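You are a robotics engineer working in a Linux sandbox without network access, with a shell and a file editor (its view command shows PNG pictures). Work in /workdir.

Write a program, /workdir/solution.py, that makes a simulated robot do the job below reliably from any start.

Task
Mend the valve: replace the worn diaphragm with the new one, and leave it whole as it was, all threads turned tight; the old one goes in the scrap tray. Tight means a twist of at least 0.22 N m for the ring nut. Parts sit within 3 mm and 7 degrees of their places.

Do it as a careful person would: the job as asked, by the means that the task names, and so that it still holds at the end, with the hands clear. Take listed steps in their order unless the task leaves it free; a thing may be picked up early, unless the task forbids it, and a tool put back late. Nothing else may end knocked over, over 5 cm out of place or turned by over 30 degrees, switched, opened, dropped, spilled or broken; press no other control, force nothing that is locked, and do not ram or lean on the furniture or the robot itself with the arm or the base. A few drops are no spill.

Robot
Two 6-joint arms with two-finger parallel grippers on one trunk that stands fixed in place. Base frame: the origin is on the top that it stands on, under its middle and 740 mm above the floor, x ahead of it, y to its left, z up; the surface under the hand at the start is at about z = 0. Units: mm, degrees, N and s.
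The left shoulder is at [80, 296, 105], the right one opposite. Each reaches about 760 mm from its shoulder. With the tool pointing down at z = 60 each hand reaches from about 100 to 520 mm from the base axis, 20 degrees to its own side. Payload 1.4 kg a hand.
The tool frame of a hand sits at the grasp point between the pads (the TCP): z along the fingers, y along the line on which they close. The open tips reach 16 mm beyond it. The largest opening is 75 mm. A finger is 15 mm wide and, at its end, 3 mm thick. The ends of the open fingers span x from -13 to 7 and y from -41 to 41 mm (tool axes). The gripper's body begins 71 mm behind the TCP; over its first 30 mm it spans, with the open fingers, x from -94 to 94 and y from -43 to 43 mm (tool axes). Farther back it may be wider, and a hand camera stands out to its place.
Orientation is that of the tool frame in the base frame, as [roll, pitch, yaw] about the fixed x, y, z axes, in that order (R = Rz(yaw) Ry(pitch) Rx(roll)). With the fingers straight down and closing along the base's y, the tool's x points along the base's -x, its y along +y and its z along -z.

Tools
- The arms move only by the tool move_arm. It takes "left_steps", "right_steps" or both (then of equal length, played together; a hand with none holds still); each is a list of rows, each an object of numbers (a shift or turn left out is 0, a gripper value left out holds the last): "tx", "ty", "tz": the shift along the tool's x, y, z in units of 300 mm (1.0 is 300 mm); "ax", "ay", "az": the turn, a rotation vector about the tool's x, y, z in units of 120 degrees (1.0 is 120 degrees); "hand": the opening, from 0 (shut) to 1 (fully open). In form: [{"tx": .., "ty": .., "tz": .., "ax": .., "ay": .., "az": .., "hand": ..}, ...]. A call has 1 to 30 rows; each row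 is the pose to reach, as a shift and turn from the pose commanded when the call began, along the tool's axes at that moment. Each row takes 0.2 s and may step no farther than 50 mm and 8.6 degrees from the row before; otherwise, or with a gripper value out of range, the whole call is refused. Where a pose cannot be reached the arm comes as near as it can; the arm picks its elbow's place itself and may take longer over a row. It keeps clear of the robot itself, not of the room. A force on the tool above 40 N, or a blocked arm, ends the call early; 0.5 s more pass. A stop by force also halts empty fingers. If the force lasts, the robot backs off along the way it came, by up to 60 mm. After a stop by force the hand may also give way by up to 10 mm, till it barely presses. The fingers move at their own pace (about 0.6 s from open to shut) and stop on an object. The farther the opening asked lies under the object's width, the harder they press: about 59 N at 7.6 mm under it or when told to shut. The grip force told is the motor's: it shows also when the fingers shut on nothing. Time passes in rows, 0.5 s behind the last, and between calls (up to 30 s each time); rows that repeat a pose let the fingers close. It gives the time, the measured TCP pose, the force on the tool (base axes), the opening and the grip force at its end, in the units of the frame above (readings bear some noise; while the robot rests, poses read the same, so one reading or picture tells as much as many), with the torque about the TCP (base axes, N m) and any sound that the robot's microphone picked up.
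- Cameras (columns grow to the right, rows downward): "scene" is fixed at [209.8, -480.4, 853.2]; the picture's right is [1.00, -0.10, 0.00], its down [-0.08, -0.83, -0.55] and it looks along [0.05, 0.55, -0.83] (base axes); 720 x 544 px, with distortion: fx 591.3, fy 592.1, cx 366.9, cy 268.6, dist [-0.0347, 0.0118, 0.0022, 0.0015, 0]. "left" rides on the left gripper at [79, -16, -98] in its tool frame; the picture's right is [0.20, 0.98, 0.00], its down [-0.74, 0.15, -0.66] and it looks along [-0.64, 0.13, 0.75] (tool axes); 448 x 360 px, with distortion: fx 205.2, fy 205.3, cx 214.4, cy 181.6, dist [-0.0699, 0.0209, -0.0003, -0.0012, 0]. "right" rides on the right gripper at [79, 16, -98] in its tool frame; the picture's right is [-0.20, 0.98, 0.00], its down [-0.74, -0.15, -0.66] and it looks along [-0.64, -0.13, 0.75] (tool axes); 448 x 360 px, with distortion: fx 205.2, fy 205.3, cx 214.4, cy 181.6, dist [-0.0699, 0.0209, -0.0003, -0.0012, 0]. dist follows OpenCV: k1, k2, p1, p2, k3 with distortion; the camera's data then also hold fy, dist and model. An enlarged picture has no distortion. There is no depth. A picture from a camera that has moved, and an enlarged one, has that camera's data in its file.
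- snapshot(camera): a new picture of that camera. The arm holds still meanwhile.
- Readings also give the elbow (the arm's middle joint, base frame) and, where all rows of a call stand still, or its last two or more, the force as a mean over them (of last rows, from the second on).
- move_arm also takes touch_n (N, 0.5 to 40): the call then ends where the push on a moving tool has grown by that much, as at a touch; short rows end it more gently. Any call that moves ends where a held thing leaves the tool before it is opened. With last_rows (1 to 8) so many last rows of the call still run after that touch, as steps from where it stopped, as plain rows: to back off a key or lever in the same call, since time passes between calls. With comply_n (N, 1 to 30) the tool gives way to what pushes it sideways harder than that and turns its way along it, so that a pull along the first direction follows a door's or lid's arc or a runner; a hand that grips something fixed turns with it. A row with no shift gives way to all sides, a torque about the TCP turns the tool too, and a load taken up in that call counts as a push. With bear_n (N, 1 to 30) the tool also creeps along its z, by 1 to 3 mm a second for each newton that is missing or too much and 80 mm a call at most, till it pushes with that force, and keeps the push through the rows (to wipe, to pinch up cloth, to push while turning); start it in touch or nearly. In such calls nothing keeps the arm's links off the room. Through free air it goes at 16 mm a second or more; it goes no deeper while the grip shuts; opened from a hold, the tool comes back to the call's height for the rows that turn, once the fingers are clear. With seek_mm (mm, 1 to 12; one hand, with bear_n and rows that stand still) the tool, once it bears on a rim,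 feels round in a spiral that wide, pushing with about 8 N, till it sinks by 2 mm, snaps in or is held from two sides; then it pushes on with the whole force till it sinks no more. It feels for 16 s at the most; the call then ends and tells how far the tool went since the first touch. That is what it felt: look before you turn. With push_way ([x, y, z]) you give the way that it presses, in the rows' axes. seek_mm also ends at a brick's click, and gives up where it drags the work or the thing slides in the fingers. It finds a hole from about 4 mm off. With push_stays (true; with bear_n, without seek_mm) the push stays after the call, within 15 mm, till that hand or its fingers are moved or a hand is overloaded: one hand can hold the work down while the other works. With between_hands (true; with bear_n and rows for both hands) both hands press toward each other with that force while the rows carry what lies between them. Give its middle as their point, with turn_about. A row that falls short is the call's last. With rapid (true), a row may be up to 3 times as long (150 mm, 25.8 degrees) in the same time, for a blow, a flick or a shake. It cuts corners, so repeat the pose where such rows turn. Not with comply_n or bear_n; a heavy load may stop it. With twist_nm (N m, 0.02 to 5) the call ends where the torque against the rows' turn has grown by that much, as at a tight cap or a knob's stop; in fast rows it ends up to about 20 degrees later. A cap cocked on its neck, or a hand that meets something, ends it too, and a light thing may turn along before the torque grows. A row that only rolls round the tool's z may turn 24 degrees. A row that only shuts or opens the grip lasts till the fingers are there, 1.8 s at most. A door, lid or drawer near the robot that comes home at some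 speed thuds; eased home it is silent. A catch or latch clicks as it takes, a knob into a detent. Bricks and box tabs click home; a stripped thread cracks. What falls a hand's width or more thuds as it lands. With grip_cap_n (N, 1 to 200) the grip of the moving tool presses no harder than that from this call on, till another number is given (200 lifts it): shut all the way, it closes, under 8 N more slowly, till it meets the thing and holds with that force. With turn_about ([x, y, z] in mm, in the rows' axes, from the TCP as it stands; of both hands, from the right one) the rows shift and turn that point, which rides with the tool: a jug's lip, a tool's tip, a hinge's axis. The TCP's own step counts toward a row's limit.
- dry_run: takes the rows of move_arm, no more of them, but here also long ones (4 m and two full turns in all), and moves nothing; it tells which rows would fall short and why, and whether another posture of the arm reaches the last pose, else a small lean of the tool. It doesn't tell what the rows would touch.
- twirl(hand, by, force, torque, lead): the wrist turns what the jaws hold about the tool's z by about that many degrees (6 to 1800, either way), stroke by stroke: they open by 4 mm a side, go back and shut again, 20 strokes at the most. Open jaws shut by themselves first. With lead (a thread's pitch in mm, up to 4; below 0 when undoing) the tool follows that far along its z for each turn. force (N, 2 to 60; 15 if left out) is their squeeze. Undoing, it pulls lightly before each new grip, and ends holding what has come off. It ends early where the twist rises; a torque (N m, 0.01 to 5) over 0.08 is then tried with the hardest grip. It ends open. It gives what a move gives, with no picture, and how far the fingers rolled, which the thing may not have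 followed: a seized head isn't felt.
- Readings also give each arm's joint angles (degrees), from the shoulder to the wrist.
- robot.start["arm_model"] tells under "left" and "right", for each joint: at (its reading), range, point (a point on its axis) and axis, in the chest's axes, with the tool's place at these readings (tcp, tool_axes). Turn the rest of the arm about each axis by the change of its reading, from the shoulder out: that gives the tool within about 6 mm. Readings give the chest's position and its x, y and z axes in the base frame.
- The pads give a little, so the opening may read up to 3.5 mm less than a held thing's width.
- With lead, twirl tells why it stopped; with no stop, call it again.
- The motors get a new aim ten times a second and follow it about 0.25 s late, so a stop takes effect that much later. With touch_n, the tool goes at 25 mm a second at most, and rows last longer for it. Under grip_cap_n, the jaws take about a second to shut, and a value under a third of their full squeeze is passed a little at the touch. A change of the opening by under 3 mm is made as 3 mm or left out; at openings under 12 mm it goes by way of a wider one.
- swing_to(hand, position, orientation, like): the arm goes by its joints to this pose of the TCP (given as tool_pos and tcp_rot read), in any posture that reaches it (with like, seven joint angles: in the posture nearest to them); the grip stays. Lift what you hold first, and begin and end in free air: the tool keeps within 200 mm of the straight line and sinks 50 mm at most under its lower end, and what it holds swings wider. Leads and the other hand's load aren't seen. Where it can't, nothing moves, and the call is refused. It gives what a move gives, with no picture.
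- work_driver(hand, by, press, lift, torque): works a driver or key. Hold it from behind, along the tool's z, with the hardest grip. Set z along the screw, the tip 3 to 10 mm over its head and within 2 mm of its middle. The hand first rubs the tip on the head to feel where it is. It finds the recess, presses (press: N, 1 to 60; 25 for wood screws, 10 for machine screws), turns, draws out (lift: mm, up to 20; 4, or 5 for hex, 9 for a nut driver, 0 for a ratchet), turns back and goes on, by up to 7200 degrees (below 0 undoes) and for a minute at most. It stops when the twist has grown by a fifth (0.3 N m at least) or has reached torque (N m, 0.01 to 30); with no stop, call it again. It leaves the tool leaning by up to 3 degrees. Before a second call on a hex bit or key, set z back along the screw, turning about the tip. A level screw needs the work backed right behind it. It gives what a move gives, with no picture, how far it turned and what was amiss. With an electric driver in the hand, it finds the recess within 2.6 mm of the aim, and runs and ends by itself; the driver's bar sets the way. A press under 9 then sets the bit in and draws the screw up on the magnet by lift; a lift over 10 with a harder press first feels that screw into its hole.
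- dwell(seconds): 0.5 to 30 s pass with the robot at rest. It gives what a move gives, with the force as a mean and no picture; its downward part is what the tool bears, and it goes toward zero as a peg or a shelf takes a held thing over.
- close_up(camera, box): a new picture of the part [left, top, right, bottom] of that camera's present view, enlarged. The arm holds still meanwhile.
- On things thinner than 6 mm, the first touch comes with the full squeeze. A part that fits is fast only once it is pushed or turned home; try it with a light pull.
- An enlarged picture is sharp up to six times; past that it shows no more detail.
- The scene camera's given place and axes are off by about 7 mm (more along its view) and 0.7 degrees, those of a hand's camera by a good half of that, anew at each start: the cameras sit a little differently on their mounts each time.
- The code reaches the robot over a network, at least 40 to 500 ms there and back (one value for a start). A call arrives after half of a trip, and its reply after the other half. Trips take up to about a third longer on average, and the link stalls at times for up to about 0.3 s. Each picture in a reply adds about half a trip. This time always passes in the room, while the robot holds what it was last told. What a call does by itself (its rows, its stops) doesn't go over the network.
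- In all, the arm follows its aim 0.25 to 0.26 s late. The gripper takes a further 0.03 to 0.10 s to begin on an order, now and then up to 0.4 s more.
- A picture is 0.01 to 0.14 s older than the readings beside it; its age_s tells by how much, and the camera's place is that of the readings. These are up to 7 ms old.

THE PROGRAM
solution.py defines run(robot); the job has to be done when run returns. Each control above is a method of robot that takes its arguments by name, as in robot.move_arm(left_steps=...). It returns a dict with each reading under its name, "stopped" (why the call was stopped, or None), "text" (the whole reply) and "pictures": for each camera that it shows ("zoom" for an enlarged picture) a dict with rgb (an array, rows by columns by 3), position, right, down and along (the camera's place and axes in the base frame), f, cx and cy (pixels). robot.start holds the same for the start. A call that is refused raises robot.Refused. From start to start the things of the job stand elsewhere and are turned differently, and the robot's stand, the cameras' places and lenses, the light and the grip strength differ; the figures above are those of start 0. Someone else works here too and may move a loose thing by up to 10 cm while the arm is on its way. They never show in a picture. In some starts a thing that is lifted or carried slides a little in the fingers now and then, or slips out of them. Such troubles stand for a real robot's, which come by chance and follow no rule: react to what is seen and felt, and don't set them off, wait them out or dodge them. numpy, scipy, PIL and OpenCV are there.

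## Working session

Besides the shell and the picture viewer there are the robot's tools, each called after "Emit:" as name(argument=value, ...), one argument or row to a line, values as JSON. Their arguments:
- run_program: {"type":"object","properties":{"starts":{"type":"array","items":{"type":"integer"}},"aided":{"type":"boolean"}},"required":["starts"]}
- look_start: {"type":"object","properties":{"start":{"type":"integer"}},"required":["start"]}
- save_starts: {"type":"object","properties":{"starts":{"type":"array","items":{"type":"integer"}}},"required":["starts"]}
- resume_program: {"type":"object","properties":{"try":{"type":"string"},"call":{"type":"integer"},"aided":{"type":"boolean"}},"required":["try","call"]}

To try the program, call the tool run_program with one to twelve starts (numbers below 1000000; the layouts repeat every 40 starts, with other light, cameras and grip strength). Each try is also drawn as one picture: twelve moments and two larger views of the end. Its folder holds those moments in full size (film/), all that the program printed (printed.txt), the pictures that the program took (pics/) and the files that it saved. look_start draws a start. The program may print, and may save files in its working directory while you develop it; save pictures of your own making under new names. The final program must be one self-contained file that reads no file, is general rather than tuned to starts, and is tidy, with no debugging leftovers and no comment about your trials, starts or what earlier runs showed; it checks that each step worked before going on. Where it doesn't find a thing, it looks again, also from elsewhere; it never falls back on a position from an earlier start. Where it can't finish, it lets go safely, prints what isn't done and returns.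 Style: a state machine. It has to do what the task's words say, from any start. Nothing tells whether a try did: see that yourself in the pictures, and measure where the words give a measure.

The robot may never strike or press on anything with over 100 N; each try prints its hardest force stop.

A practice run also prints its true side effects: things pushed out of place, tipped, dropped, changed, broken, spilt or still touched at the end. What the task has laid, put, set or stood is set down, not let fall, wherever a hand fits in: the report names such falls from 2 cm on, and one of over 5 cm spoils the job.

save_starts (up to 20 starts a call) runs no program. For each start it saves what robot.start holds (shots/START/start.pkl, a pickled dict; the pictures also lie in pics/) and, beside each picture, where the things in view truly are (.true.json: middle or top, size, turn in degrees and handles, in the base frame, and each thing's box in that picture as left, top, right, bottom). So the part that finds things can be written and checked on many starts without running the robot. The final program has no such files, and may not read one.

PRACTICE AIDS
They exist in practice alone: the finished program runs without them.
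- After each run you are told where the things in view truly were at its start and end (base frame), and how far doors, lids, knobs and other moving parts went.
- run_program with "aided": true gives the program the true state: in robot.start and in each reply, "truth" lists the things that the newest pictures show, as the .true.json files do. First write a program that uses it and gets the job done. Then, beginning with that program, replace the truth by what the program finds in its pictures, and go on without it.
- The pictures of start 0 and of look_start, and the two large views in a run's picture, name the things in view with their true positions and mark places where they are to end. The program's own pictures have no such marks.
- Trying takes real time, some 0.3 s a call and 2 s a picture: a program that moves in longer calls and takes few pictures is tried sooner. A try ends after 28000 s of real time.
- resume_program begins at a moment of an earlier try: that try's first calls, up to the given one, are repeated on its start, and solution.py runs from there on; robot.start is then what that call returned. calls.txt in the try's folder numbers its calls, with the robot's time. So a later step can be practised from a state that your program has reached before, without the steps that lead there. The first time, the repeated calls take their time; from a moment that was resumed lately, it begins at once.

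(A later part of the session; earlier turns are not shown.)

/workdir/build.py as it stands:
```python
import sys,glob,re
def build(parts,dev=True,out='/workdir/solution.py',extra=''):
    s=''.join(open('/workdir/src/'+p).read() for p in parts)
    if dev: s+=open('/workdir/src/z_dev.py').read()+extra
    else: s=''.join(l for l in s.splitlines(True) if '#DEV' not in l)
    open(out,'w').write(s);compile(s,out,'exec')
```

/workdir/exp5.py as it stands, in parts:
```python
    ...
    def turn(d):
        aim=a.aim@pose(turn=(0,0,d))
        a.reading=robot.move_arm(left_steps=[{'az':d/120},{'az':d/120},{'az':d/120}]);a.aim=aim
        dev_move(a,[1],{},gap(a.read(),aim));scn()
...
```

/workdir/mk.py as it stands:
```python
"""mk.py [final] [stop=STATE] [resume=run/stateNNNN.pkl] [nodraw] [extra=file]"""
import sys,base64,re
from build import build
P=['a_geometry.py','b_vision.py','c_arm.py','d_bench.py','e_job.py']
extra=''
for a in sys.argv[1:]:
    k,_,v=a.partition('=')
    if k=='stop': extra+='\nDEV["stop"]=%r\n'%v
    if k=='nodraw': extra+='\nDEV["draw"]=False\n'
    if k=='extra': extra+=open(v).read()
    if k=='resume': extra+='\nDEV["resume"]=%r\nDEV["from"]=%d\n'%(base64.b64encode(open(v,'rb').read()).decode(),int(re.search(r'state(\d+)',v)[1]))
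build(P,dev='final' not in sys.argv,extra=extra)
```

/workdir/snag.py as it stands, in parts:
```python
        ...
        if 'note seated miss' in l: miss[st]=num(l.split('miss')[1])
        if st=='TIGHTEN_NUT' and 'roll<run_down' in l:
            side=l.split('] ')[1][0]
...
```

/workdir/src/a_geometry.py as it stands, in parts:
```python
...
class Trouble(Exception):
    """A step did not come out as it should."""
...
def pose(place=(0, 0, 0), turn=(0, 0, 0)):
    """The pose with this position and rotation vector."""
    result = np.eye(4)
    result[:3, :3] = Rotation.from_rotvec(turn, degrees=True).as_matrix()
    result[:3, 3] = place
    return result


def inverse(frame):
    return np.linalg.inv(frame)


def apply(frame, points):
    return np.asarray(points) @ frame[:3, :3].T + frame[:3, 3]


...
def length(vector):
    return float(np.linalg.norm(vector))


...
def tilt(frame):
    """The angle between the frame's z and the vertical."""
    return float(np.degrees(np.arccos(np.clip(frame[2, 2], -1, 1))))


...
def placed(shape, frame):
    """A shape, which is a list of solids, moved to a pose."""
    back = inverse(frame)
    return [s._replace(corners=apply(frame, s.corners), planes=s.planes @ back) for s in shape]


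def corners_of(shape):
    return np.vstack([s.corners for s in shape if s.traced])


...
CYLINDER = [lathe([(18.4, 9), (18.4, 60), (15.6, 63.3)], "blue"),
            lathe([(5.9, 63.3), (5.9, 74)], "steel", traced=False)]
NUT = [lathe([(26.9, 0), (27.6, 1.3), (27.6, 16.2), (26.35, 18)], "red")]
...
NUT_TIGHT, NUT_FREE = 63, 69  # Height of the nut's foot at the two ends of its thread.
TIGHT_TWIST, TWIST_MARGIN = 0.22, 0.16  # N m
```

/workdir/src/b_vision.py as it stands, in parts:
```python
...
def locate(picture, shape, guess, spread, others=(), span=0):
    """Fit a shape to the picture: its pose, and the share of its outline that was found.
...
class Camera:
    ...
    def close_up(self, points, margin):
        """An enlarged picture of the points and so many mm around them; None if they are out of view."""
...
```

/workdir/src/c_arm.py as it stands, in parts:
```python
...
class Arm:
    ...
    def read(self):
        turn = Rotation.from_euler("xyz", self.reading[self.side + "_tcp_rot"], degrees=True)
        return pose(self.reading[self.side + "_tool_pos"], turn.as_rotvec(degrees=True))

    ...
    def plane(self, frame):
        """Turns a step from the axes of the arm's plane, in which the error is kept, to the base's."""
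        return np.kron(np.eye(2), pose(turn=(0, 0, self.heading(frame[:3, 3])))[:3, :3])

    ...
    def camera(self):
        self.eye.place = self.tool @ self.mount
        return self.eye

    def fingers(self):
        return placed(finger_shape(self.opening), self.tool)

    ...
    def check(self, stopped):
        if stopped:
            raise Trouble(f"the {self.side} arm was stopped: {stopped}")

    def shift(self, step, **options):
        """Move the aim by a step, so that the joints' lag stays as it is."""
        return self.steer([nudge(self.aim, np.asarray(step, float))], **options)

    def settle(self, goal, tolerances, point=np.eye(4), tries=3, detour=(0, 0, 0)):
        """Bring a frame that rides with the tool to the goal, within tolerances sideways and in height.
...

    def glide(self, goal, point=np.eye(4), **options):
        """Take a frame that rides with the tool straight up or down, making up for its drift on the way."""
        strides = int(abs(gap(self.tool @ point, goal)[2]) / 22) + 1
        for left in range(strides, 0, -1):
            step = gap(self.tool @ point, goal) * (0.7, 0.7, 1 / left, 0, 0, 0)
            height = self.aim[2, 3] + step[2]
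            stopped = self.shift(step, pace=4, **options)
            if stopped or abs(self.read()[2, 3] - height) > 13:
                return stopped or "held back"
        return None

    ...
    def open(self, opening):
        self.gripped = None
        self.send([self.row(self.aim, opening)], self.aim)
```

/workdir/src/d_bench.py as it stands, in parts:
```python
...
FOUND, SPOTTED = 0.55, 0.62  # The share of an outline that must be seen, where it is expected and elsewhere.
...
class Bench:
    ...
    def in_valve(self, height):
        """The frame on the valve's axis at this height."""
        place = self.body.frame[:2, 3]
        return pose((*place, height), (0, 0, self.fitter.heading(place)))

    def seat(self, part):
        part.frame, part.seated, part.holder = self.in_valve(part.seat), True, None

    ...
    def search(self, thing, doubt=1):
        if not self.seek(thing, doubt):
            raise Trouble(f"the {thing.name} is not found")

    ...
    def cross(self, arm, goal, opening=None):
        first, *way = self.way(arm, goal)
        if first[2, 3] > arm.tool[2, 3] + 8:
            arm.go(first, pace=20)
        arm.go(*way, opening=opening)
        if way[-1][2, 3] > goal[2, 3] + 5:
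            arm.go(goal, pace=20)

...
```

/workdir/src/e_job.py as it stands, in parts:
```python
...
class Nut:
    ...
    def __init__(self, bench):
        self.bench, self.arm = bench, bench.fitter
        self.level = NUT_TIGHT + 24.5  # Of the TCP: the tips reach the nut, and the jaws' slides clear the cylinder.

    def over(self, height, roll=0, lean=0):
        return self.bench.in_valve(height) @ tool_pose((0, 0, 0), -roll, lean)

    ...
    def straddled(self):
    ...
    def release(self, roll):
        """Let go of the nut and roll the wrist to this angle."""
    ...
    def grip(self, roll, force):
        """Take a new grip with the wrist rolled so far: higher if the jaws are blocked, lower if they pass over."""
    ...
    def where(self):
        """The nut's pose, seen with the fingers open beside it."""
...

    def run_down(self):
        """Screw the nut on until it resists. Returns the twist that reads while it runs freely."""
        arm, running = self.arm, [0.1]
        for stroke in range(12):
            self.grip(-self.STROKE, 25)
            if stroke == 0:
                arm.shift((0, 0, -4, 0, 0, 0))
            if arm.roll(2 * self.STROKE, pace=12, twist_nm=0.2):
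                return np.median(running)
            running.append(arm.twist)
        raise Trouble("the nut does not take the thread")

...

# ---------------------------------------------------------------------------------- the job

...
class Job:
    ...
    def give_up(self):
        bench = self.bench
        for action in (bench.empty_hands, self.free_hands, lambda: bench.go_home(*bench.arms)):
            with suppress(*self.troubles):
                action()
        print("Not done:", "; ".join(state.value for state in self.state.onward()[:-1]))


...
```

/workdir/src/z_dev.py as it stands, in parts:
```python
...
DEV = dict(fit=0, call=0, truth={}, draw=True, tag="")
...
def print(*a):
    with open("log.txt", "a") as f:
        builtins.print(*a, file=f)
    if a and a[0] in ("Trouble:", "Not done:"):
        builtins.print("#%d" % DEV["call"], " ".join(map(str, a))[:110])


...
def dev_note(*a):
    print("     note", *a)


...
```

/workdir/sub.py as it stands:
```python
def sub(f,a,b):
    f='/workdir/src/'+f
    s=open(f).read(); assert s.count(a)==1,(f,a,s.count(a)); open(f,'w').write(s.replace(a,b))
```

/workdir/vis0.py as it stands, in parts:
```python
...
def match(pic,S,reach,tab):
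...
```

```bash
cd /workdir && cp -r src src_v1 && PYTHONPATH=. python3 - <<'EOF'
from sub import sub
sub('c_arm.py','''    def glide(self, goal''','''    def inch(self, distance):
        """Shift the jaws' middle finely along the tool's y, creeping across the arm's plane, where it sticks least."""
        start, across = self.read(), self.plane(self.tool)[:, 1]
        way = across * np.sign(across[:3] @ start[:3, 1])
        for _ in range(30):
            left = distance - (inverse(start) @ self.read())[1, 3]
            if abs(left) < 0.08:
                return
            self.check(self.shift(way * (0.3 * np.sign(left) + 0.6 * left)))

    def glide(self, goal''')
sub('e_job.py','''  # Of the TCP: the tips reach the nut, and the jaws' slides clear the cylinder.
''','''  # Of the TCP: the tips reach the nut, and the jaws' slides clear the cylinder.
        self.free_twists = [0.1]  # What the twist reads while the nut runs freely.
''')
s=open('src/e_job.py').read()
a=s.index('    def run_down(self):'); b=s.index('# ---------------------------------------------------------------------------------- the job')
s=s[:a]+'''    def net(self, twist):
        """The part of a twist reading that is more than friction."""
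        return twist - np.median(self.free_twists)

    def run_down(self):
        """Screw the nut on until it resists."""
        arm = self.arm
        for stroke in range(12):
            self.grip(-self.STROKE, 25)
            if stroke == 0:
                arm.shift((0, 0, -4, 0, 0, 0))
            if arm.roll(2 * self.STROKE, pace=12, twist_nm=0.2):
                return
            self.free_twists.append(arm.twist)
        raise Trouble("the nut does not take the thread")

    def drive_home(self):
        """Run the nut down, then creep on until it is tight."""
        for _ in range(4):
            self.run_down()
            self.grip(-20, 32)
            for _ in range(14):
                self.arm.roll(2)
                if self.net(self.arm.twist) > TIGHT_TWIST + TWIST_MARGIN:
                    return
        raise Trouble("the nut does not get tight")

    def ease(self):
        """Ease the tight nut a little. Returns whether it still drags, as it does when it has met its own seat."""
        drags = []
        for angle in (-16, -2, -2):
            self.arm.roll(angle)
            drags.append(-self.arm.twist)
        dev_note("drags", np.array(drags), self.net(np.mean(drags)))  #DEV
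        return self.net(np.mean(drags)) > 0.1

    def offsets(self):
        """How far the cylinder is seen beside the nut's middle, and the nut beside the jaws' middle."""
        arm, guess = self.arm, self.bench.in_valve(NUT_TIGHT)
        barrel = placed(CYLINDER, pose((0, 0, self.bench.cylinder.seat - NUT_TIGHT)))
        picture = arm.camera.close_up(apply(guess, [*corners_of(NUT), (0, 0, 40)]), 6)
        both, score = locate(picture, NUT + barrel, guess, (3, 3, 3, 1.5, 1.5, 0.01), arm.fingers(), span=4)
        if score < FOUND:
            raise Trouble("the cylinder is not seen in the nut")
        frames = (locate(picture, shape, both, (1, 1, 1, 2, 2, 0.01), arm.fingers() + placed(other, both))[0]
                  for shape, other in ((NUT, barrel), (barrel, NUT)))
        nut, cylinder = (apply(inverse(arm.tool) @ frame, (0, 0, 17)) for frame in frames)
        sideways = np.cross((0, 0, 1), arm.mount[:3, 3] - nut)
        dev_note("offsets", "%.2f %.2f score %.2f" % ((cylinder - nut) @ sideways / length(sideways), nut[1], score))  #DEV
        return (cylinder - nut) @ sideways / length(sideways), nut[1]

    def centre(self):
        """Push the loose cylinder to the nut's middle by shutting the jaws lightly on it, from two sides in turn."""
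        arm, height, centred = self.arm, self.level + 13, False
        for roll in (-45, 45) * 4:
            self.release(roll)
            arm.settle(self.over(height, roll), (1.5, 2))
            off, step = self.offsets()
            if centred and abs(off) < CENTRED:
                return
            for _ in range(6):
                if abs(off) < CENTRED:
                    break
                arm.inch(step)
                arm.grip(6)
                on_nut = arm.opening > 45
                arm.open(58)
                if on_nut:
                    height += 3
                    break
                off = self.offsets()[0]
                step = -off
            centred = abs(off) < CENTRED

    def tighten(self):
        """Returns whether the nut is tight and right down; if it is not, it has jammed.

        Over a cylinder that stands off centre, the nut misses its own seat and binds on the flange.
        """
        with self.straddled():
            self.drive_home()
            for _ in range(4):
                seated = self.ease()
                if not seated:
                    self.arm.roll(-55)
                    with suppress(Trouble):
                        self.centre()
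                self.drive_home()
                if seated:
                    break
            found = self.where()
            return found[2, 3] < NUT_TIGHT + 2 and tilt(found) < 4


'''+s[b:]
open('src/e_job.py','w').write(s)
sub('a_geometry.py','''TIGHT_TWIST, TWIST_MARGIN = 0.22, 0.16  # N m
''','''TIGHT_TWIST, TWIST_MARGIN = 0.22, 0.16  # N m
CENTRED = 0.11  # How near to the nut's middle the cylinder is brought.
''')
EOF
python3 mk.py nodraw resume=runs/033_start289/state0250.pkl; cat nutseq.py | head -30; ls runs/033_start28[46]/*.pkl runs/031_start{207,212,176}/state*.pkl runs/028_start{171,182,170}/state*.pkl | grep state | tr '\n' ' ' | cut -c1-1500; for d in 033_start284 033_start286 031_start207 031_start212 031_start176 028_start171 028_start182 028_start170; do echo $d $(grep "STATE TIGHTEN" runs/$d/log.txt | head -1 | cut -c1-40); done
```

```text
import glob,re,sys
for name in sys.argv[1:]:
    d=glob.glob('runs/'+name)[0]
    L=open(d+'/log.txt').read().split('\n')
    yaw=None;seq=[];st=None;tot=0
    for l in L:
        m=re.match(r'=== STATE (\w+)',l)
        if m: st=m[1]
        m=re.search(r'TRUTH ring nut \(\[[^,]*, [^,]*, ([\d.]+)\], (\d+)\) (\S+)',l)
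        if m:
            y=float(m[3])
            if st=='TIGHTEN_NUT':
                dy=(yaw-y+40)%360-40; tot+=dy
                seq.append('%s%s:%d'%(m[1][:-2],'t'+m[2] if m[2]!='0' else '',tot))
            yaw=y
    print(name,' '.join(seq))
runs/028_start170/state0000.pkl runs/028_start170/state0032.pkl runs/028_start170/state0112.pkl runs/028_start170/state0131.pkl runs/028_start170/state0148.pkl runs/028_start170/state0167.pkl runs/028_start170/state0195.pkl runs/028_start170/state0219.pkl runs/028_start170/state0223.pkl runs/028_start170/state0250.pkl runs/028_start170/state0322.pkl runs/028_start171/state0000.pkl runs/028_start171/state0027.pkl runs/028_start171/state0102.pkl runs/028_start171/state0121.pkl runs/028_start171/state0138.pkl runs/028_start171/state0157.pkl runs/028_start171/state0186.pkl runs/028_start171/state0201.pkl runs/028_start171/state0229.pkl runs/028_start171/state0233.pkl runs/028_start171/state0268.pkl runs/028_start171/state0321.pkl runs/028_start182/state0000.pkl runs/028_start182/state0027.pkl runs/028_start182/state0103.pkl runs/028_start182/state0122.pkl runs/028_start182/state0139.pkl runs/028_start182/state0158.pkl runs/028_start182/state0188.pkl runs/028_start182/state0212.pkl runs/028_start182/state0216.pkl runs/028_start182/state0248.pkl runs/028_start182/state0309.pkl runs/031_start176/state0000.pkl runs/031_start176/state0027.pkl runs/031_start176/state0104.pkl runs/031_start176/state0123.pkl runs/031_start176/state0141.pkl runs/031_start176/state0160.pkl runs/031_start176/state0190.pkl runs/031_start176/state0219.pkl runs/031_start176/state0223.pkl runs/031_start176/state0252.pkl runs/031_start176/state0326.pkl runs/031_start207/state0000.pkl runs/031_start207/state0027.
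033_start284 === STATE TIGHTEN_NUT call 243 real 486
033_start286 === STATE TIGHTEN_NUT call 272 real 574
031_start207 === STATE TIGHTEN_NUT call 252 real 554
031_start212 === STATE TIGHTEN_NUT call 251 real 621
031_start176 === STATE TIGHTEN_NUT call 252 real 634
028_start171 === STATE TIGHTEN_NUT call 268 real 712
028_start182 === STATE TIGHTEN_NUT call 248 real 593
028_start170 === STATE TIGHTEN_NUT call 250 real 595
```

Emit:
resume_program(
  try="033_start289",
  call=250,
  aided=true,
)

```text
start 289: the program ran to its end; ended at 528 s after 82 calls; force stops 0; side effects: none; picture: runs/080_start289/film.png
truly, at the start (base frame, mm): new diaphragm middle [285.0, -277.0, 13.0], turned 99.0 degrees; air cylinder middle [210.0, -100.0, 107.0], turned -90.0 degrees; ring nut middle [210.0, -100.0, 72.0], turned -90.0 degrees; scrap tray top [270.0, -430.0, 4.0], turned -90.0 degrees; scrap tray middle [270.0, -430.0, 16.0], turned -90.0 degrees; leaflet middle [509.0, -42.0, 133.0], turned -72.0 degrees
truly, at the end (base frame, mm): air cylinder middle [210.0, -100.0, 107.0], turned -91.0 degrees; ring nut middle [210.0, -100.0, 72.0], turned -62.0 degrees; worn diaphragm middle [272.0, -432.0, 17.0], turned -175.0 degrees; scrap tray top [270.0, -430.0, 4.0], turned -90.0 degrees; scrap tray middle [270.0, -430.0, 16.0], turned -90.0 degrees
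```

```bash
cd /workdir && cat > tl.py <<'EOF'
"""tl.py RUN... : the tightening, in short"""
import glob,re,sys
for name in sys.argv[1:]:
  for d in sorted(glob.glob('runs/'+name+'*')):
    L=open(d+'/log.txt').read().split('\n')
    if any('STATE TIGHTEN' in l for l in L): L=L[[i for i,l in enumerate(L) if 'STATE TIGHTEN' in l][0]:]
    out=[];yaw=None;last=None
    for i,l in enumerate(L):
        m=re.search(r'TRUTH ring nut .* (\S+)$',l)
        if m: yaw=m[1][:-2]
        m=re.match(r'#\d+ \[(\d+)\] \w (\S+) .* M \[.*, (\S+)\] w (\S+)',l)
        if m:
            who=m[2]
            if last and last[0].startswith('roll<drive_home') and not who.startswith('roll<drive_home'): out.append('TIGHT(%s@%s)'%(last[1],last[2]))
            if who.startswith('roll<run_down') and 'STOP' in l: out.append('stop(%s@%s)'%(m[3],yaw))
            if who.startswith('roll<release<centre'): out.append('/')
            if who.startswith('grip<centre') and float(m[4])>45: out.append('NUT!')
            last=(who,m[3],yaw)
        m=re.search(r'note drags \[(.*)\] (\S+)',l)
        if m: out.append('ease(%.2f)'%float(m[2]))
        m=re.search(r'note offsets (\S+) (\S+) score (\S+)',l)
        if m: out.append(m[1].replace('0.','.')+('' if float(m[3])>0.7 else '?'))
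        if l.startswith(('Trouble','Not done')): out.append(l)
    print(d[5:],' '.join(out))
EOF
python3 tl.py 080; grep -n "ease\|roll<drive" runs/080_start289/log.txt | cut -c1-190 | tail -22
```

```text
080_start289 stop(-0.2@-64) TIGHT(0.55@-64) ease(0.38) stop(-0.05@-54) TIGHT(0.54@-62)
62:#299 [484] r open<release<grip n1 : at [208.4 -97.3  85.7] lag [-0.6 -1.1  1.8 -0.1  0.1 -1.4] F [-1.5, -0.2, 0.1] M [0.0, 0.03, -0.04] w 72.0 g 0.1  
63:#300 [486] r roll<release<grip n5 : at [210.  -97.   85.9] lag [-2.2 -1.4  1.6 -0.3 -0.  -0.6] F [2.1, 2.4, 1.1] M [-0.05, -0.03, -0.04] w 72.0 g 0.0  
65:#302 [489] r roll<drive_home<tighten n1 : at [208.8 -97.3  85.8] lag [-0.9 -1.1  1.7 -0.1 -0.2 -2.7] F [1.1, -0.2, -0.6] M [0.06, 0.21, 0.12] w 53.6 g 28.4  
66:#303 [490] r roll<drive_home<tighten n1 : at [209.4 -97.6  85.7] lag [-1.5 -0.8  1.8 -0.1 -0.1 -2.7] F [0.2, 0.4, -0.3] M [0.0, 0.2, 0.39] w 53.6 g 28.2  
67:#304 [491] r roll<drive_home<tighten n1 : at [209.3 -97.6  85.7] lag [-1.4 -0.8  1.8  0.   0.1 -2.2] F [-0.7, -0.7, 0.6] M [0.04, 0.21, 0.55] w 53.6 g 28.8  
68:#305 [492] r roll<ease<tighten n1 : at [209.  -94.3  86.1] lag [-1.1 -4.1  1.4 -0.2 -0.2  5.7] F [2.3, 5.6, 2.1] M [-0.2, -0.11, -0.38] w 52.8 g 29.5  
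69:#306 [493] r roll<ease<tighten n1 : at [208.8 -94.3  86.1] lag [-0.5 -2.8  0.9 -0.1  0.   2.7] F [3.5, 4.5, 2.5] M [-0.15, 0.22, -0.59] w 52.8 g 28.9  
71:#307 [494] r roll<ease<tighten n1 : at [208.8 -94.4  86.1] lag [-0.5 -2.7  0.9 -0.3 -0.   1.1] F [0.6, 3.8, 2.5] M [0.01, 0.04, -0.54] w 52.8 g 29.3  
73:#308 [495] r open<release<grip n1 : at [210.7 -94.9  86. ] lag [-2.4 -2.2  1.  -0.1 -0.  -1.8] F [1.5, -0.2, 0.9] M [0.02, 0.01, -0.08] w 71.6 g 0.1  
74:#309 [497] r roll<release<grip n4 : at [210.4 -94.9  85.8] lag [-1.8 -1.9  1.1  0.4  0.1 -1.9] F [1.0, 0.6, -0.6] M [0.09, -0.01, -0.05] w 71.6 g 0.1  
80:#314 [503] r open<release<grip n1 : at [207.6 -95.1  86.3] lag [-0.  -2.4 -1.3 -0.  -0.1  0.7] F [-0.3, 1.5, -0.1] M [0.0, -0.04, -0.06] w 72.0 g 0.1  
81:#315 [505] r roll<release<grip n5 : at [206.2 -96.2  86.5] lag [ 1.4 -1.3 -1.5  0.1  0.1 -0.9] F [-2.2, -2.3, -2.1] M [-0.02, 0.03, 0.12] w 72.0 g 0.0  
84:#318 [508] r roll<drive_home<tighten n1 : at [209.3 -98.3  86.4] lag [ 1.2 -1.3 -1.4  0.5  0.2 -2.2] F [-2.7, -4.7, -0.2] M [0.11, -0.08, 0.28] w 53.2 g 28.9  
85:#319 [510] r roll<drive_home<tighten n1 : at [209.3 -98.6  86.3] lag [ 1.2 -1.  -1.3  0.2 -0.1 -1.3] F [-1.7, -5.5, -0.2] M [0.08, 0.22, 0.3] w 53.2 g 28.5  
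87:#320 [510] r roll<drive_home<tighten n1 : at [209.  -98.8  86.1] lag [ 1.5 -0.8 -1.1  0.3 -0.  -1.1] F [-1.8, -3.0, -0.4] M [0.09, 0.04, 0.33] w 53.2 g 27.5  
89:#321 [511] r roll<drive_home<tighten n1 : at [208.8 -99.   86. ] lag [ 1.7 -0.6 -1.   0.2 -0.2 -1.2] F [-2.6, -1.8, 0.0] M [-0.09, -0.19, 0.36] w 52.8 g 27.6  
91:#322 [512] r roll<drive_home<tighten n1 : at [208.9 -98.9  86. ] lag [ 1.6 -0.7 -1.   0.3 -0.1 -1.2] F [-1.0, 0.0, 0.4] M [-0.13, -0.02, 0.35] w 52.8 g 27.3  
93:#323 [513] r roll<drive_home<tighten n1 : at [208.9 -98.9  86. ] lag [ 1.6 -0.7 -1.   0.2 -0.2 -1.9] F [-2.3, -0.5, -0.3] M [-0.16, -0.21, 0.37] w 52.8 g 26.5  
95:#324 [514] r roll<drive_home<tighten n1 : at [208.8 -98.8  85.9] lag [ 1.7 -0.8 -0.9  0.  -0.  -1.2] F [-3.8, -1.1, -0.1] M [-0.21, -0.33, 0.46] w 52.8 g 27.2  
97:#325 [515] r roll<drive_home<tighten n1 : at [208.9 -98.9  86. ] lag [ 1.6 -0.7 -1.   0.2 -0.1 -1.4] F [-0.8, 1.3, 1.1] M [-0.03, -0.11, 0.54] w 52.8 g 27.0  
98:#326 [517] r open<release<where n1 : at [208.7 -98.9  86.1] lag [ 1.8 -0.7 -1.1  0.  -0.1  2.4] F [-0.5, -0.7, -0.4] M [0.0, 0.01, 0.1] w 72.0 g 0.0  
99:#327 [518] r roll<release<where n1 : at [209.  -99.3  86.1] lag [ 1.5 -0.3 -1.1 -0.  -0.1  1.1] F [-2.7, -2.1, -0.8] M [-0.02, -0.02, 0.07] w 72.0 g 0.2  
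```

```bash
cd /workdir && sed -n '58,79p' runs/080_start289/log.txt | cut -c1-200
```

```text
#296 [475] r roll<release<grip n11 : at [209.7 -96.9  87.8] lag [-1.9 -1.5 -0.3 -0.5  0.1  1.2] F [-0.3, -0.5, -0.7] M [0.06, 0.05, -0.05] w 72.0 g 0.1  
#297 [477] r grip<grip<run_down n1 {'grip_cap_n': 25}: at [209.2 -96.   87.8] lag [-1.4 -2.4 -0.3 -0.5  0.1  0.5] F [1.8, 2.0, 1.5] M [-0.14, 0.2, 0.0] w 53.6 g 22.0  
        TRUTH ring nut ([210.0, -100.0, 72.0], 0) -64.0
#298 [483] r roll<run_down<drive_home n19 {'twist_nm': 0.2}: at [208.6 -97.3  85.7] lag [ -0.8  -1.1   1.8   0.5   1.  -26.6] F [-2.0, -1.8, -0.4] M [0.1, 0.02, -0.2] w 53.2 g 21.7 STOP stopped in row
#299 [484] r open<release<grip n1 : at [208.4 -97.3  85.7] lag [-0.6 -1.1  1.8 -0.1  0.1 -1.4] F [-1.5, -0.2, 0.1] M [0.0, 0.03, -0.04] w 72.0 g 0.1  
#300 [486] r roll<release<grip n5 : at [210.  -97.   85.9] lag [-2.2 -1.4  1.6 -0.3 -0.  -0.6] F [2.1, 2.4, 1.1] M [-0.05, -0.03, -0.04] w 72.0 g 0.0  
#301 [488] r grip<grip<drive_home n1 {'grip_cap_n': 32}: at [208.4 -97.   85.8] lag [-0.5 -1.4  1.7 -0.2 -0.3 -1.2] F [1.1, -1.8, 0.4] M [0.1, 0.21, -0.09] w 53.6 g 28.5  
#302 [489] r roll<drive_home<tighten n1 : at [208.8 -97.3  85.8] lag [-0.9 -1.1  1.7 -0.1 -0.2 -2.7] F [1.1, -0.2, -0.6] M [0.06, 0.21, 0.12] w 53.6 g 28.4  
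#303 [490] r roll<drive_home<tighten n1 : at [209.4 -97.6  85.7] lag [-1.5 -0.8  1.8 -0.1 -0.1 -2.7] F [0.2, 0.4, -0.3] M [0.0, 0.2, 0.39] w 53.6 g 28.2  
#304 [491] r roll<drive_home<tighten n1 : at [209.3 -97.6  85.7] lag [-1.4 -0.8  1.8  0.   0.1 -2.2] F [-0.7, -0.7, 0.6] M [0.04, 0.21, 0.55] w 53.6 g 28.8  
#305 [492] r roll<ease<tighten n1 : at [209.  -94.3  86.1] lag [-1.1 -4.1  1.4 -0.2 -0.2  5.7] F [2.3, 5.6, 2.1] M [-0.2, -0.11, -0.38] w 52.8 g 29.5  
#306 [493] r roll<ease<tighten n1 : at [208.8 -94.3  86.1] lag [-0.5 -2.8  0.9 -0.1  0.   2.7] F [3.5, 4.5, 2.5] M [-0.15, 0.22, -0.59] w 52.8 g 28.9  
        TRUTH ring nut ([210.0, -100.0, 72.0], 0) -62.0
#307 [494] r roll<ease<tighten n1 : at [208.8 -94.4  86.1] lag [-0.5 -2.7  0.9 -0.3 -0.   1.1] F [0.6, 3.8, 2.5] M [0.01, 0.04, -0.54] w 52.8 g 29.3  
     note drags [0.38 0.59 0.54] 0.3833333333333333
#308 [495] r open<release<grip n1 : at [210.7 -94.9  86. ] lag [-2.4 -2.2  1.  -0.1 -0.  -1.8] F [1.5, -0.2, 0.9] M [0.02, 0.01, -0.08] w 71.6 g 0.1  
#309 [497] r roll<release<grip n4 : at [210.4 -94.9  85.8] lag [-1.8 -1.9  1.1  0.4  0.1 -1.9] F [1.0, 0.6, -0.6] M [0.09, -0.01, -0.05] w 71.6 g 0.1  
#310 [498] r settle<grip<run_down n1 : at [209.1 -96.1  87.7] lag [-2.2 -3.   0.9  0.   0.1 -1. ] F [3.2, 2.8, 0.5] M [0.03, 0.05, -0.01] w 71.6 g 0.1  
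#311 [500] r grip<grip<run_down n1 {'grip_cap_n': 25}: at [208.4 -95.9  86.9] lag [-1.  -2.5  1.5 -0.2  0.2 -1.3] F [0.8, -0.1, 0.4] M [0.23, -0.03, 0.05] w 53.6 g 22.6  
#312 [501] r shift<run_down<drive_home n1 : at [208.6 -95.6  86.8] lag [-1.2 -2.7 -2.5 -0.2  0.1 -0.9] F [1.4, 2.1, 3.6] M [-0.09, 0.13, -0.04] w 53.6 g 22.5  
        TRUTH ring nut ([210.0, -100.0, 72.0], 0) -54.0
#313 [502] r roll<run_down<drive_home n19 {'twist_nm': 0.2}: at [206.8 -95.   86.5] lag [  0.9  -2.7  -1.6  -1.8  -3.4 141.4] F [0.0, -0.5, 0.2] M [0.33, 0.07, -0.05] w 53.2 g 22.1 STOP stopped in row
```

```bash
cd /workdir && PYTHONPATH=. python3 - <<'EOF'
from sub import sub
sub('e_job.py','''        self.free_twists = [0.1]  # What the twist reads while the nut runs freely.
''','''        self.free_twists = [0.1]  # What the twist has read while the nut ran freely.
''')
s=open('src/e_job.py').read()
a=s.index('    def net(self, twist):'); b=s.index('# ---------------------------------------------------------------------------------- the job')
s=s[:a]+'''    def run_down(self):
        """Screw the nut on until it resists. Returns whether it is seen to be down by then."""
        arm = self.arm
        for stroke in range(12):
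            self.grip(-self.STROKE, 25)
            if stroke == 0:
                arm.shift((0, 0, -4, 0, 0, 0))
            if arm.roll(2 * self.STROKE, pace=12, twist_nm=0.2):
                found = self.where()
                return found[2, 3] < NUT_TIGHT + 2 and tilt(found) < 4
            self.free_twists.append(arm.twist)
        raise Trouble("the nut does not take the thread")

    def pull_up(self):
        """Creep on until the nut is tight. Returns whether the twist rose gradually, as it does on the nut's seat."""
        self.grip(-self.STROKE, 32)
        twists = []
        for _ in range(2 * self.STROKE // 3):
            self.arm.roll(3)
            twists.append(self.arm.twist - np.median(self.free_twists))
            if twists[-1] > TIGHT_TWIST + TWIST_MARGIN:
                dev_note("pulled", len(twists), (100 * np.array(twists[-16:])).round().astype(int), "%.2f" % np.mean(twists[-11:][:5]))  #DEV
                return np.mean(twists[-11:][:5]) > 0.07
        raise Trouble("the nut does not get tight")

    def offsets(self):
        """How far the cylinder is seen beside the nut's middle, and the nut beside the jaws' middle."""
        arm, guess = self.arm, self.bench.in_valve(NUT_TIGHT)
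        barrel = placed(CYLINDER, pose((0, 0, self.bench.cylinder.seat - NUT_TIGHT)))
        picture = arm.camera.close_up(apply(guess, [*corners_of(NUT), (0, 0, 40)]), 6)
        both, score = locate(picture, NUT + barrel, guess, (3, 3, 3, 1.5, 1.5, 0.01), arm.fingers(), span=4)
        if score < FOUND:
            raise Trouble("the cylinder is not seen in the nut")
        frames = (locate(picture, shape, both, (1, 1, 1, 2, 2, 0.01), arm.fingers() + placed(other, both))[0]
                  for shape, other in ((NUT, barrel), (barrel, NUT)))
        nut, cylinder = (apply(inverse(arm.tool) @ frame, (0, 0, 17)) for frame in frames)
        sideways = np.cross((0, 0, 1), arm.mount[:3, 3] - nut)
        dev_note("offsets", "%.2f %.2f score %.2f" % ((cylinder - nut) @ sideways / length(sideways), nut[1], score))  #DEV
        return (cylinder - nut) @ sideways / length(sideways), nut[1]

    def centre(self, tolerance):
        """Push the loose cylinder to the nut's middle by shutting the jaws lightly on it, from two sides in turn."""
        arm, height, centred = self.arm, self.level + 13, False
        for roll in (-45, 45) * 4:
            self.release(roll)
            arm.settle(self.over(height, roll), (1.5, 2))
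            off, step = self.offsets()
            if centred and abs(off) < tolerance:
                return
            for _ in range(6):
                if abs(off) < tolerance:
                    break
                arm.inch(step)
                arm.grip(6)
                on_nut = arm.opening > 45
                arm.open(58)
                if on_nut:
                    height += 3
                    break
                off = self.offsets()[0]
                step = -off
            centred = abs(off) < tolerance

    def tighten(self):
        """Returns whether the nut is tight and right down; if it is not, it has jammed.

        Over a cylinder that stands off centre, the nut misses its seat and binds on the flange.
        So it is eased, the cylinder is centred, and only then is it pulled up.
        """
        with self.straddled():
            if not any(self.run_down() for _ in range(3)):
                return False
            for tolerance in (0.13, 0.1, 0.08, 0.08):
                self.grip(self.STROKE / 2, 40)
                self.arm.check(self.arm.roll(-self.STROKE))
                with suppress(Trouble):
                    self.centre(tolerance)
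                if self.pull_up():
                    break
            return True


'''+s[b:]
open('src/e_job.py','w').write(s)
sub('a_geometry.py','''CENTRED = 0.11  # How near to the nut's middle the cylinder is brought.
''','')
s=open('tl.py').read()
s=s.replace("roll<drive_home","roll<pull_up").replace("""        m=re.search(r'note drags \\[(.*)\\] (\\S+)',l)
        if m: out.append('ease(%.2f)'%float(m[2]))""","""        m=re.search(r'note pulled (\\d+) \\[(.*)\\] (\\S+)',l)
        if m: out.append('n%s[%s] ramp %s'%(m[1],' '.join(m[2].split()[-13:]),m[3]))""")
open('tl.py','w').write(s)
EOF
python3 mk.py nodraw resume=runs/033_start289/state0250.pkl
```

```text
(no output)
```

Emit:
resume_program(
  try="033_start289",
  call=250,
  aided=true,
)

```text
start 289: the program ran to its end; ended at 572 s after 122 calls; force stops 0; side effects: none; picture: runs/081_start289/film.png
truly, at the start (base frame, mm): new diaphragm middle [285.0, -277.0, 13.0], turned 99.0 degrees; air cylinder middle [210.0, -100.0, 107.0], turned -90.0 degrees; ring nut middle [210.0, -100.0, 72.0], turned -90.0 degrees; scrap tray top [270.0, -430.0, 4.0], turned -90.0 degrees; scrap tray middle [270.0, -430.0, 16.0], turned -90.0 degrees; leaflet middle [509.0, -42.0, 133.0], turned -72.0 degrees
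truly, at the end (base frame, mm): air cylinder middle [210.0, -100.0, 107.0], turned -91.0 degrees; ring nut middle [210.0, -100.0, 72.0], turned -3.0 degrees; worn diaphragm middle [272.0, -432.0, 17.0], turned -175.0 degrees; scrap tray top [270.0, -430.0, 4.0], turned -90.0 degrees; scrap tray middle [270.0, -430.0, 16.0], turned -90.0 degrees
```

```bash
cd /workdir && python3 tl.py 081
```

```text
081_start289 stop(-0.35@-64) / -.42? .24? .07 / -.04 n18[2 1 3 1 18 21 17 31 -3 30 33 30 50] ramp 0.12 TIGHT(0.61@-4)
```

```bash
cd /workdir && python3 mk.py nodraw
```

```text
(no output)
```

Emit:
run_program(
  starts=[440,441,442,443,444,445,446,447,448,449,450,451],
  aided=true,
)

```text
start 440: the program ran to its end; ended at 693 s after 444 calls; force stops 0; side effects: none; picture: runs/082_start440/film.png
truly, at the start (base frame, mm): new diaphragm middle [318.0, 217.0, 13.0], turned -49.0 degrees; air cylinder middle [310.0, 100.0, 107.0], turned -90.0 degrees; ring nut middle [310.0, 100.0, 72.0], turned -90.0 degrees; scrap tray top [370.0, -230.0, 4.0], turned -90.0 degrees; scrap tray middle [370.0, -230.0, 16.0], turned -90.0 degrees; leaflet middle [528.0, 212.0, 133.0], turned -71.0 degrees
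truly, at the end (base frame, mm): air cylinder middle [310.0, 100.0, 107.0], turned -93.0 degrees; ring nut middle [310.0, 100.0, 72.0], turned -1.0 degrees; worn diaphragm middle [372.0, -230.0, 17.0], turned 172.0 degrees; scrap tray top [370.0, -230.0, 4.0], turned -90.0 degrees; scrap tray middle [370.0, -230.0, 16.0], turned -90.0 degrees; leaflet middle [528.0, 212.0, 133.0], turned -71.0 degrees
#195 Trouble: the left arm was stopped: its hold is lost

start 441: the program ran to its end; ended at 631 s after 436 calls; force stops 0; side effects: none; picture: runs/082_start441/film.png
truly, at the start (base frame, mm): new diaphragm middle [240.0, -72.0, 13.0], turned -49.0 degrees; air cylinder middle [310.0, 100.0, 107.0], turned -90.0 degrees; ring nut middle [310.0, 100.0, 72.0], turned -90.0 degrees; scrap tray top [309.0, -184.0, 4.0], turned -15.0 degrees; scrap tray middle [309.0, -184.0, 16.0], turned -15.0 degrees; leaflet middle [638.0, -16.0, 133.0], turned -103.0 degrees
truly, at the end (base frame, mm): air cylinder middle [310.0, 100.0, 107.0], turned -94.0 degrees; ring nut middle [310.0, 100.0, 72.0], turned -1.0 degrees

start 442: the program ran to its end; ended at 557 s after 373 calls; force stops 0; side effects: none; picture: runs/082_start442/film.png
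truly, at the start (base frame, mm): new diaphragm middle [424.0, -264.0, 13.0], turned 122.0 degrees; air cylinder middle [310.0, -150.0, 107.0], turned -90.0 degrees; ring nut middle [310.0, -150.0, 72.0], turned -90.0 degrees; scrap tray top [370.0, -480.0, 4.0], turned -90.0 degrees; scrap tray middle [370.0, -480.0, 16.0], turned -90.0 degrees; leaflet middle [617.0, -185.0, 133.0], turned -86.0 degrees
truly, at the end (base frame, mm): air cylinder middle [310.0, -150.0, 107.0], turned -89.0 degrees; ring nut middle [310.0, -150.0, 72.0], turned -1.0 degrees; worn diaphragm middle [373.0, -482.0, 17.0], turned -154.0 degrees; scrap tray top [370.0, -480.0, 4.0], turned -90.0 degrees; scrap tray middle [370.0, -480.0, 16.0], turned -90.0 degrees

start 443: the program ran to its end; ended at 563 s after 398 calls; force stops 0; side effects: none; picture: runs/082_start443/film.png
truly, at the start (base frame, mm): new diaphragm middle [217.0, -481.0, 13.0], turned -56.0 degrees; air cylinder middle [260.0, -200.0, 107.0], turned -90.0 degrees; ring nut middle [260.0, -200.0, 72.0], turned -90.0 degrees; scrap tray top [303.0, -357.0, 4.0], turned 147.0 degrees; scrap tray middle [303.0, -357.0, 16.0], turned 147.0 degrees; leaflet middle [537.0, -268.0, 133.0], turned -90.0 degrees
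truly, at the end (base frame, mm): air cylinder middle [260.0, -200.0, 107.0], turned -95.0 degrees; ring nut middle [260.0, -200.0, 72.0], turned -8.0 degrees; worn diaphragm middle [307.0, -358.0, 17.0], turned -129.0 degrees; scrap tray top [303.0, -357.0, 4.0], turned 147.0 degrees; scrap tray middle [303.0, -357.0, 16.0], turned 147.0 degrees; leaflet middle [537.0, -268.0, 133.0], turned -90.0 degrees

start 444: the program ran to its end; ended at 670 s after 462 calls; force stops 0; side effects: none; picture: runs/082_start444/film.png
truly, at the start (base frame, mm): new diaphragm middle [372.0, 75.0, 13.0], turned 92.0 degrees; air cylinder middle [310.0, 200.0, 107.0], turned -90.0 degrees; ring nut middle [310.0, 200.0, 72.0], turned -90.0 degrees; scrap tray top [370.0, -130.0, 4.0], turned -90.0 degrees; scrap tray middle [370.0, -130.0, 16.0], turned -90.0 degrees; leaflet middle [568.0, 63.0, 133.0], turned -91.0 degrees
truly, at the end (base frame, mm): air cylinder middle [310.0, 200.0, 107.0], turned -87.0 degrees; ring nut middle [310.0, 200.0, 72.0], turned 1.0 degrees; scrap tray middle [370.0, -130.0, 16.0], turned -90.0 degrees

start 445: the program ran to its end; ended at 702 s after 587 calls; force stops 0; side effects: none; picture: runs/082_start445/film.png
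truly, at the start (base frame, mm): new diaphragm middle [291.0, -360.0, 13.0], turned -79.0 degrees; air cylinder middle [310.0, -150.0, 107.0], turned -90.0 degrees; ring nut middle [310.0, -150.0, 72.0], turned -90.0 degrees; scrap tray top [370.0, -480.0, 4.0], turned -90.0 degrees; leaflet middle [519.0, -116.0, 133.0], turned -84.0 degrees; scrap tray middle [370.0, -480.0, 16.0], turned -90.0 degrees
truly, at the end (base frame, mm): air cylinder middle [310.0, -150.0, 107.0], turned -92.0 degrees; ring nut middle [310.0, -150.0, 72.0], turned -4.0 degrees; worn diaphragm middle [372.0, -485.0, 17.0], turned -152.0 degrees; scrap tray top [370.0, -480.0, 4.0], turned -90.0 degrees; scrap tray middle [370.0, -480.0, 16.0], turned -90.0 degrees

start 446: the program ran to its end; ended at 655 s after 504 calls; force stops 0; side effects: none; picture: runs/082_start446/film.png
truly, at the start (base frame, mm): new diaphragm middle [173.0, -31.0, 13.0], turned -64.0 degrees; air cylinder middle [160.0, -150.0, 107.0], turned -90.0 degrees; ring nut middle [160.0, -150.0, 72.0], turned -90.0 degrees; scrap tray top [220.0, -480.0, 4.0], turned -90.0 degrees; leaflet middle [448.0, -116.0, 133.0], turned -102.0 degrees; scrap tray middle [220.0, -480.0, 16.0], turned -90.0 degrees
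truly, at the end (base frame, mm): air cylinder middle [160.0, -150.0, 107.0], turned -90.0 degrees; ring nut middle [160.0, -150.0, 72.0], turned -3.0 degrees; worn diaphragm middle [218.0, -483.0, 17.0], turned 165.0 degrees; scrap tray top [220.0, -480.0, 4.0], turned -90.0 degrees; scrap tray middle [220.0, -480.0, 16.0], turned -90.0 degrees

start 447: the program ran to its end; ended at 603 s after 471 calls; force stops 0; side effects: none; picture: runs/082_start447/film.png
truly, at the start (base frame, mm): new diaphragm middle [97.0, 130.0, 13.0], turned 10.0 degrees; air cylinder middle [310.0, 200.0, 107.0], turned -90.0 degrees; ring nut middle [310.0, 200.0, 72.0], turned -90.0 degrees; scrap tray top [370.0, -130.0, 4.0], turned -90.0 degrees; scrap tray middle [370.0, -130.0, 16.0], turned -90.0 degrees; leaflet middle [610.0, 89.0, 133.0], turned -95.0 degrees
truly, at the end (base frame, mm): air cylinder middle [310.0, 200.0, 107.0], turned -91.0 degrees; ring nut middle [310.0, 200.0, 72.0], turned -3.0 degrees; worn diaphragm middle [371.0, -134.0, 17.0], turned -123.0 degrees; scrap tray top [370.0, -130.0, 4.0], turned -90.0 degrees; scrap tray middle [370.0, -130.0, 16.0], turned -90.0 degrees

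start 448: the program ran to its end; ended at 793 s after 593 calls; force stops 0; side effects: none; picture: runs/082_start448/film.png
truly, at the start (base frame, mm): new diaphragm middle [191.0, 74.0, 13.0], turned -155.0 degrees; air cylinder middle [310.0, 0.0, 107.0], turned -90.0 degrees; ring nut middle [310.0, 0.0, 72.0], turned -90.0 degrees; scrap tray top [248.0, -173.0, 4.0], turned -171.0 degrees; scrap tray middle [248.0, -173.0, 16.0], turned -171.0 degrees; leaflet middle [536.0, -65.0, 133.0], turned -110.0 degrees
truly, at the end (base frame, mm): new diaphragm middle [310.0, -1.0, 75.0], turned -82.0 degrees; valve piston middle [310.0, -1.0, 91.0], turned -91.0 degrees; return spring middle [310.0, -1.0, 112.0], turned -91.0 degrees; air cylinder middle [310.0, 0.0, 107.0], turned -85.0 degrees; ring nut middle [310.0, 0.0, 72.0], turned 1.0 degrees; scrap tray middle [248.0, -173.0, 16.0], turned -171.0 degrees
#403 Trouble: the left arm was stopped: fell short
#410 Trouble: the left arm was stopped: fell short
#417 Trouble: the left arm was stopped: fell short
#425 Trouble: the left arm was stopped: fell short

start 449: the program ran to its end; ended at 708 s after 473 calls; force stops 0; side effects: none; picture: runs/082_start449/film.png
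truly, at the start (base frame, mm): new diaphragm middle [285.0, -277.0, 13.0], turned 99.0 degrees; air cylinder middle [210.0, -100.0, 107.0], turned -90.0 degrees; ring nut middle [210.0, -100.0, 72.0], turned -90.0 degrees; scrap tray top [270.0, -430.0, 4.0], turned -90.0 degrees; scrap tray middle [270.0, -430.0, 16.0], turned -90.0 degrees; leaflet middle [509.0, -42.0, 133.0], turned -72.0 degrees
truly, at the end (base frame, mm): air cylinder middle [210.0, -100.0, 107.0], turned -93.0 degrees; ring nut middle [210.0, -100.0, 72.0], turned -1.0 degrees; worn diaphragm middle [275.0, -434.0, 17.0], turned -175.0 degrees; scrap tray top [270.0, -430.0, 4.0], turned -90.0 degrees; scrap tray middle [270.0, -430.0, 16.0], turned -90.0 degrees

start 450: the program ran to its end; ended at 500 s after 378 calls; force stops 0; side effects: none; picture: runs/082_start450/film.png
truly, at the start (base frame, mm): new diaphragm middle [290.0, -225.0, 13.0], turned 112.0 degrees; air cylinder middle [310.0, -100.0, 107.0], turned -90.0 degrees; ring nut middle [310.0, -100.0, 72.0], turned -90.0 degrees; scrap tray top [370.0, -430.0, 4.0], turned -90.0 degrees; scrap tray middle [370.0, -430.0, 16.0], turned -90.0 degrees; leaflet middle [513.0, -94.0, 133.0], turned -95.0 degrees
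truly, at the end (base frame, mm): air cylinder middle [310.0, -100.0, 107.0], turned -87.0 degrees; ring nut middle [310.0, -100.0, 72.0], turned -1.0 degrees; worn diaphragm middle [373.0, -431.0, 17.0], turned -152.0 degrees; scrap tray top [370.0, -430.0, 4.0], turned -90.0 degrees; scrap tray middle [370.0, -430.0, 16.0], turned -90.0 degrees

start 451: the program ran to its end; ended at 494 s after 376 calls; force stops 0; side effects: none; picture: runs/082_start451/film.png
truly, at the start (base frame, mm): new diaphragm middle [242.0, 14.0, 13.0], turned 103.0 degrees; air cylinder middle [310.0, 100.0, 107.0], turned -90.0 degrees; ring nut middle [310.0, 100.0, 72.0], turned -90.0 degrees; scrap tray top [346.0, -145.0, 4.0], turned -135.0 degrees; leaflet middle [486.0, 184.0, 133.0], turned -89.0 degrees; scrap tray middle [346.0, -145.0, 16.0], turned -135.0 degrees
truly, at the end (base frame, mm): air cylinder middle [310.0, 100.0, 107.0], turned -92.0 degrees; ring nut middle [310.0, 100.0, 72.0], turned -4.0 degrees; scrap tray middle [346.0, -145.0, 16.0], turned -135.0 degrees; leaflet middle [486.0, 184.0, 133.0], turned -89.0 degrees
```

```bash
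cd /workdir && python3 tl.py 082
```

```text
082_start440 stop(-0.4@-61) / -.36 -.13 / -.33 -.67 -.77 -.63 .04 / -.05 n18[3 7 3 11 10 18 20 21 16 32 1 34 56] ramp 0.12 TIGHT(0.63@-1)
082_start441 stop(-0.24@-62) / -.63 -.33 -.29 -.18 .01 / -.23 -.66 -.27 -.08 / .24 -.30 -.18 -.01 / -.22 -.03 / -.01 n22[13 2 24 22 30 29 35 27 32 14 -3 23 41] ramp 0.28 TIGHT(0.51@-1)
082_start442 stop(-0.32@-58) / -.61? -.43? -.43? -.30 .02 / -.03 n20[2 7 -2 5 16 4 23 34 0 29 1 35 45] ramp 0.09 TIGHT(0.55@-1)
082_start443 stop(-0.23@-67) / -.64? .54? -.17 -.17 -.29? -.52? -.05 / .10 n19[1 6 2 15 16 -2 28 29 15 37 1 33 46] ramp 0.12 TIGHT(0.57@-9)
082_start444 stop(-0.18@-50) / .36 -.31 .21 -.02 / -.50? -.55? .01 / -.01 n19[3 6 2 -3 5 11 11 15 24 28 1 33 40] ramp 0.05 TIGHT(0.5@5) / -.00 / -.02 n37[-3 7 3 6 14 12 21 21 30 10 34 35 39] ramp 0.11 TIGHT(0.49@1)
082_start445 stop(-0.3@-62) / -.67? .01 / -.43? .20 -.25 -.29? -.26 -.26 -.26? / .07 / -.25? .18? -.09 / .17 .17 .16? -.25? -.27? -.20? -.32? / -.29 -.58? -.20 .14 .49? .52 -.04 / -.06 n18[-4 0 -4 -3 16 1 19 23 22 34 33 32 54] ramp 0.06 TIGHT(0.69@-5) / -.09 / -.09 n40[13 -3 21 25 18 27 19 12 30 34 20 36 55] ramp 0.22 TIGHT(0.7@-5)
082_start446 stop(-0.26@-58) / -.54? .49? .59? .10 / -.29 .42? .70? .17 .44? .47? -.07 / .01 n17[-2 -10 1 2 7 3 9 15 10 25 5 18 40] ramp 0.04 TIGHT(0.5@3) / .05 / -.10 n40[1 -1 7 2 13 1 21 30 3 34 8 26 62] ramp 0.09 TIGHT(0.72@-3)
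082_start447 stop(-0.09@-51) / .01 / .69? -.36 -.26 -.28 -.05 / .35 -.34 -.33 -.52 -.41 -.12 / -.14 -.06 / -.12 n22[-2 0 -1 8 9 18 26 28 5 37 36 38 65] ramp 0.12 TIGHT(0.76@-3)
082_start448 stop(-0.22@11) / .11 / .12 TIGHT(0.08@37) Trouble: the left arm was stopped: fell short Trouble: the left arm was stopped: fell short Trouble: the left arm was stopped: fell short Trouble: the left arm was stopped: fell short stop(-0.1@15) / .20 -.57 -.33 -.37 .05 / .25 -.39 -.52? -.58? .17 -.06 / -.01 n43[-1 3 8 7 11 -3 22 26 22 29 34 34 44] ramp 0.09 TIGHT(0.54@1)
082_start449 stop(-0.3@-64) / -.63? .42? -.46? -.48? -.64? .41? .30 / -.34 .12 / .39 .73? .56? -.39? -.08 / .00 n16[-1 1 2 9 10 12 16 -2 2 34 -3 33 51] ramp 0.10 TIGHT(0.62@-1)
082_start450 stop(-0.2@-54) / -.62? -.45 -.62? -.59? .06 / -.09 n24[3 0 1 23 26 22 20 21 20 30 3 20 42] ramp 0.18 TIGHT(0.52@-1)
082_start451 stop(-0.2@-60) / -.50? .18 .09 / -.06 n20[-2 2 6 3 11 18 20 23 29 34 34 36 45] ramp 0.12 TIGHT(0.56@-4)
```

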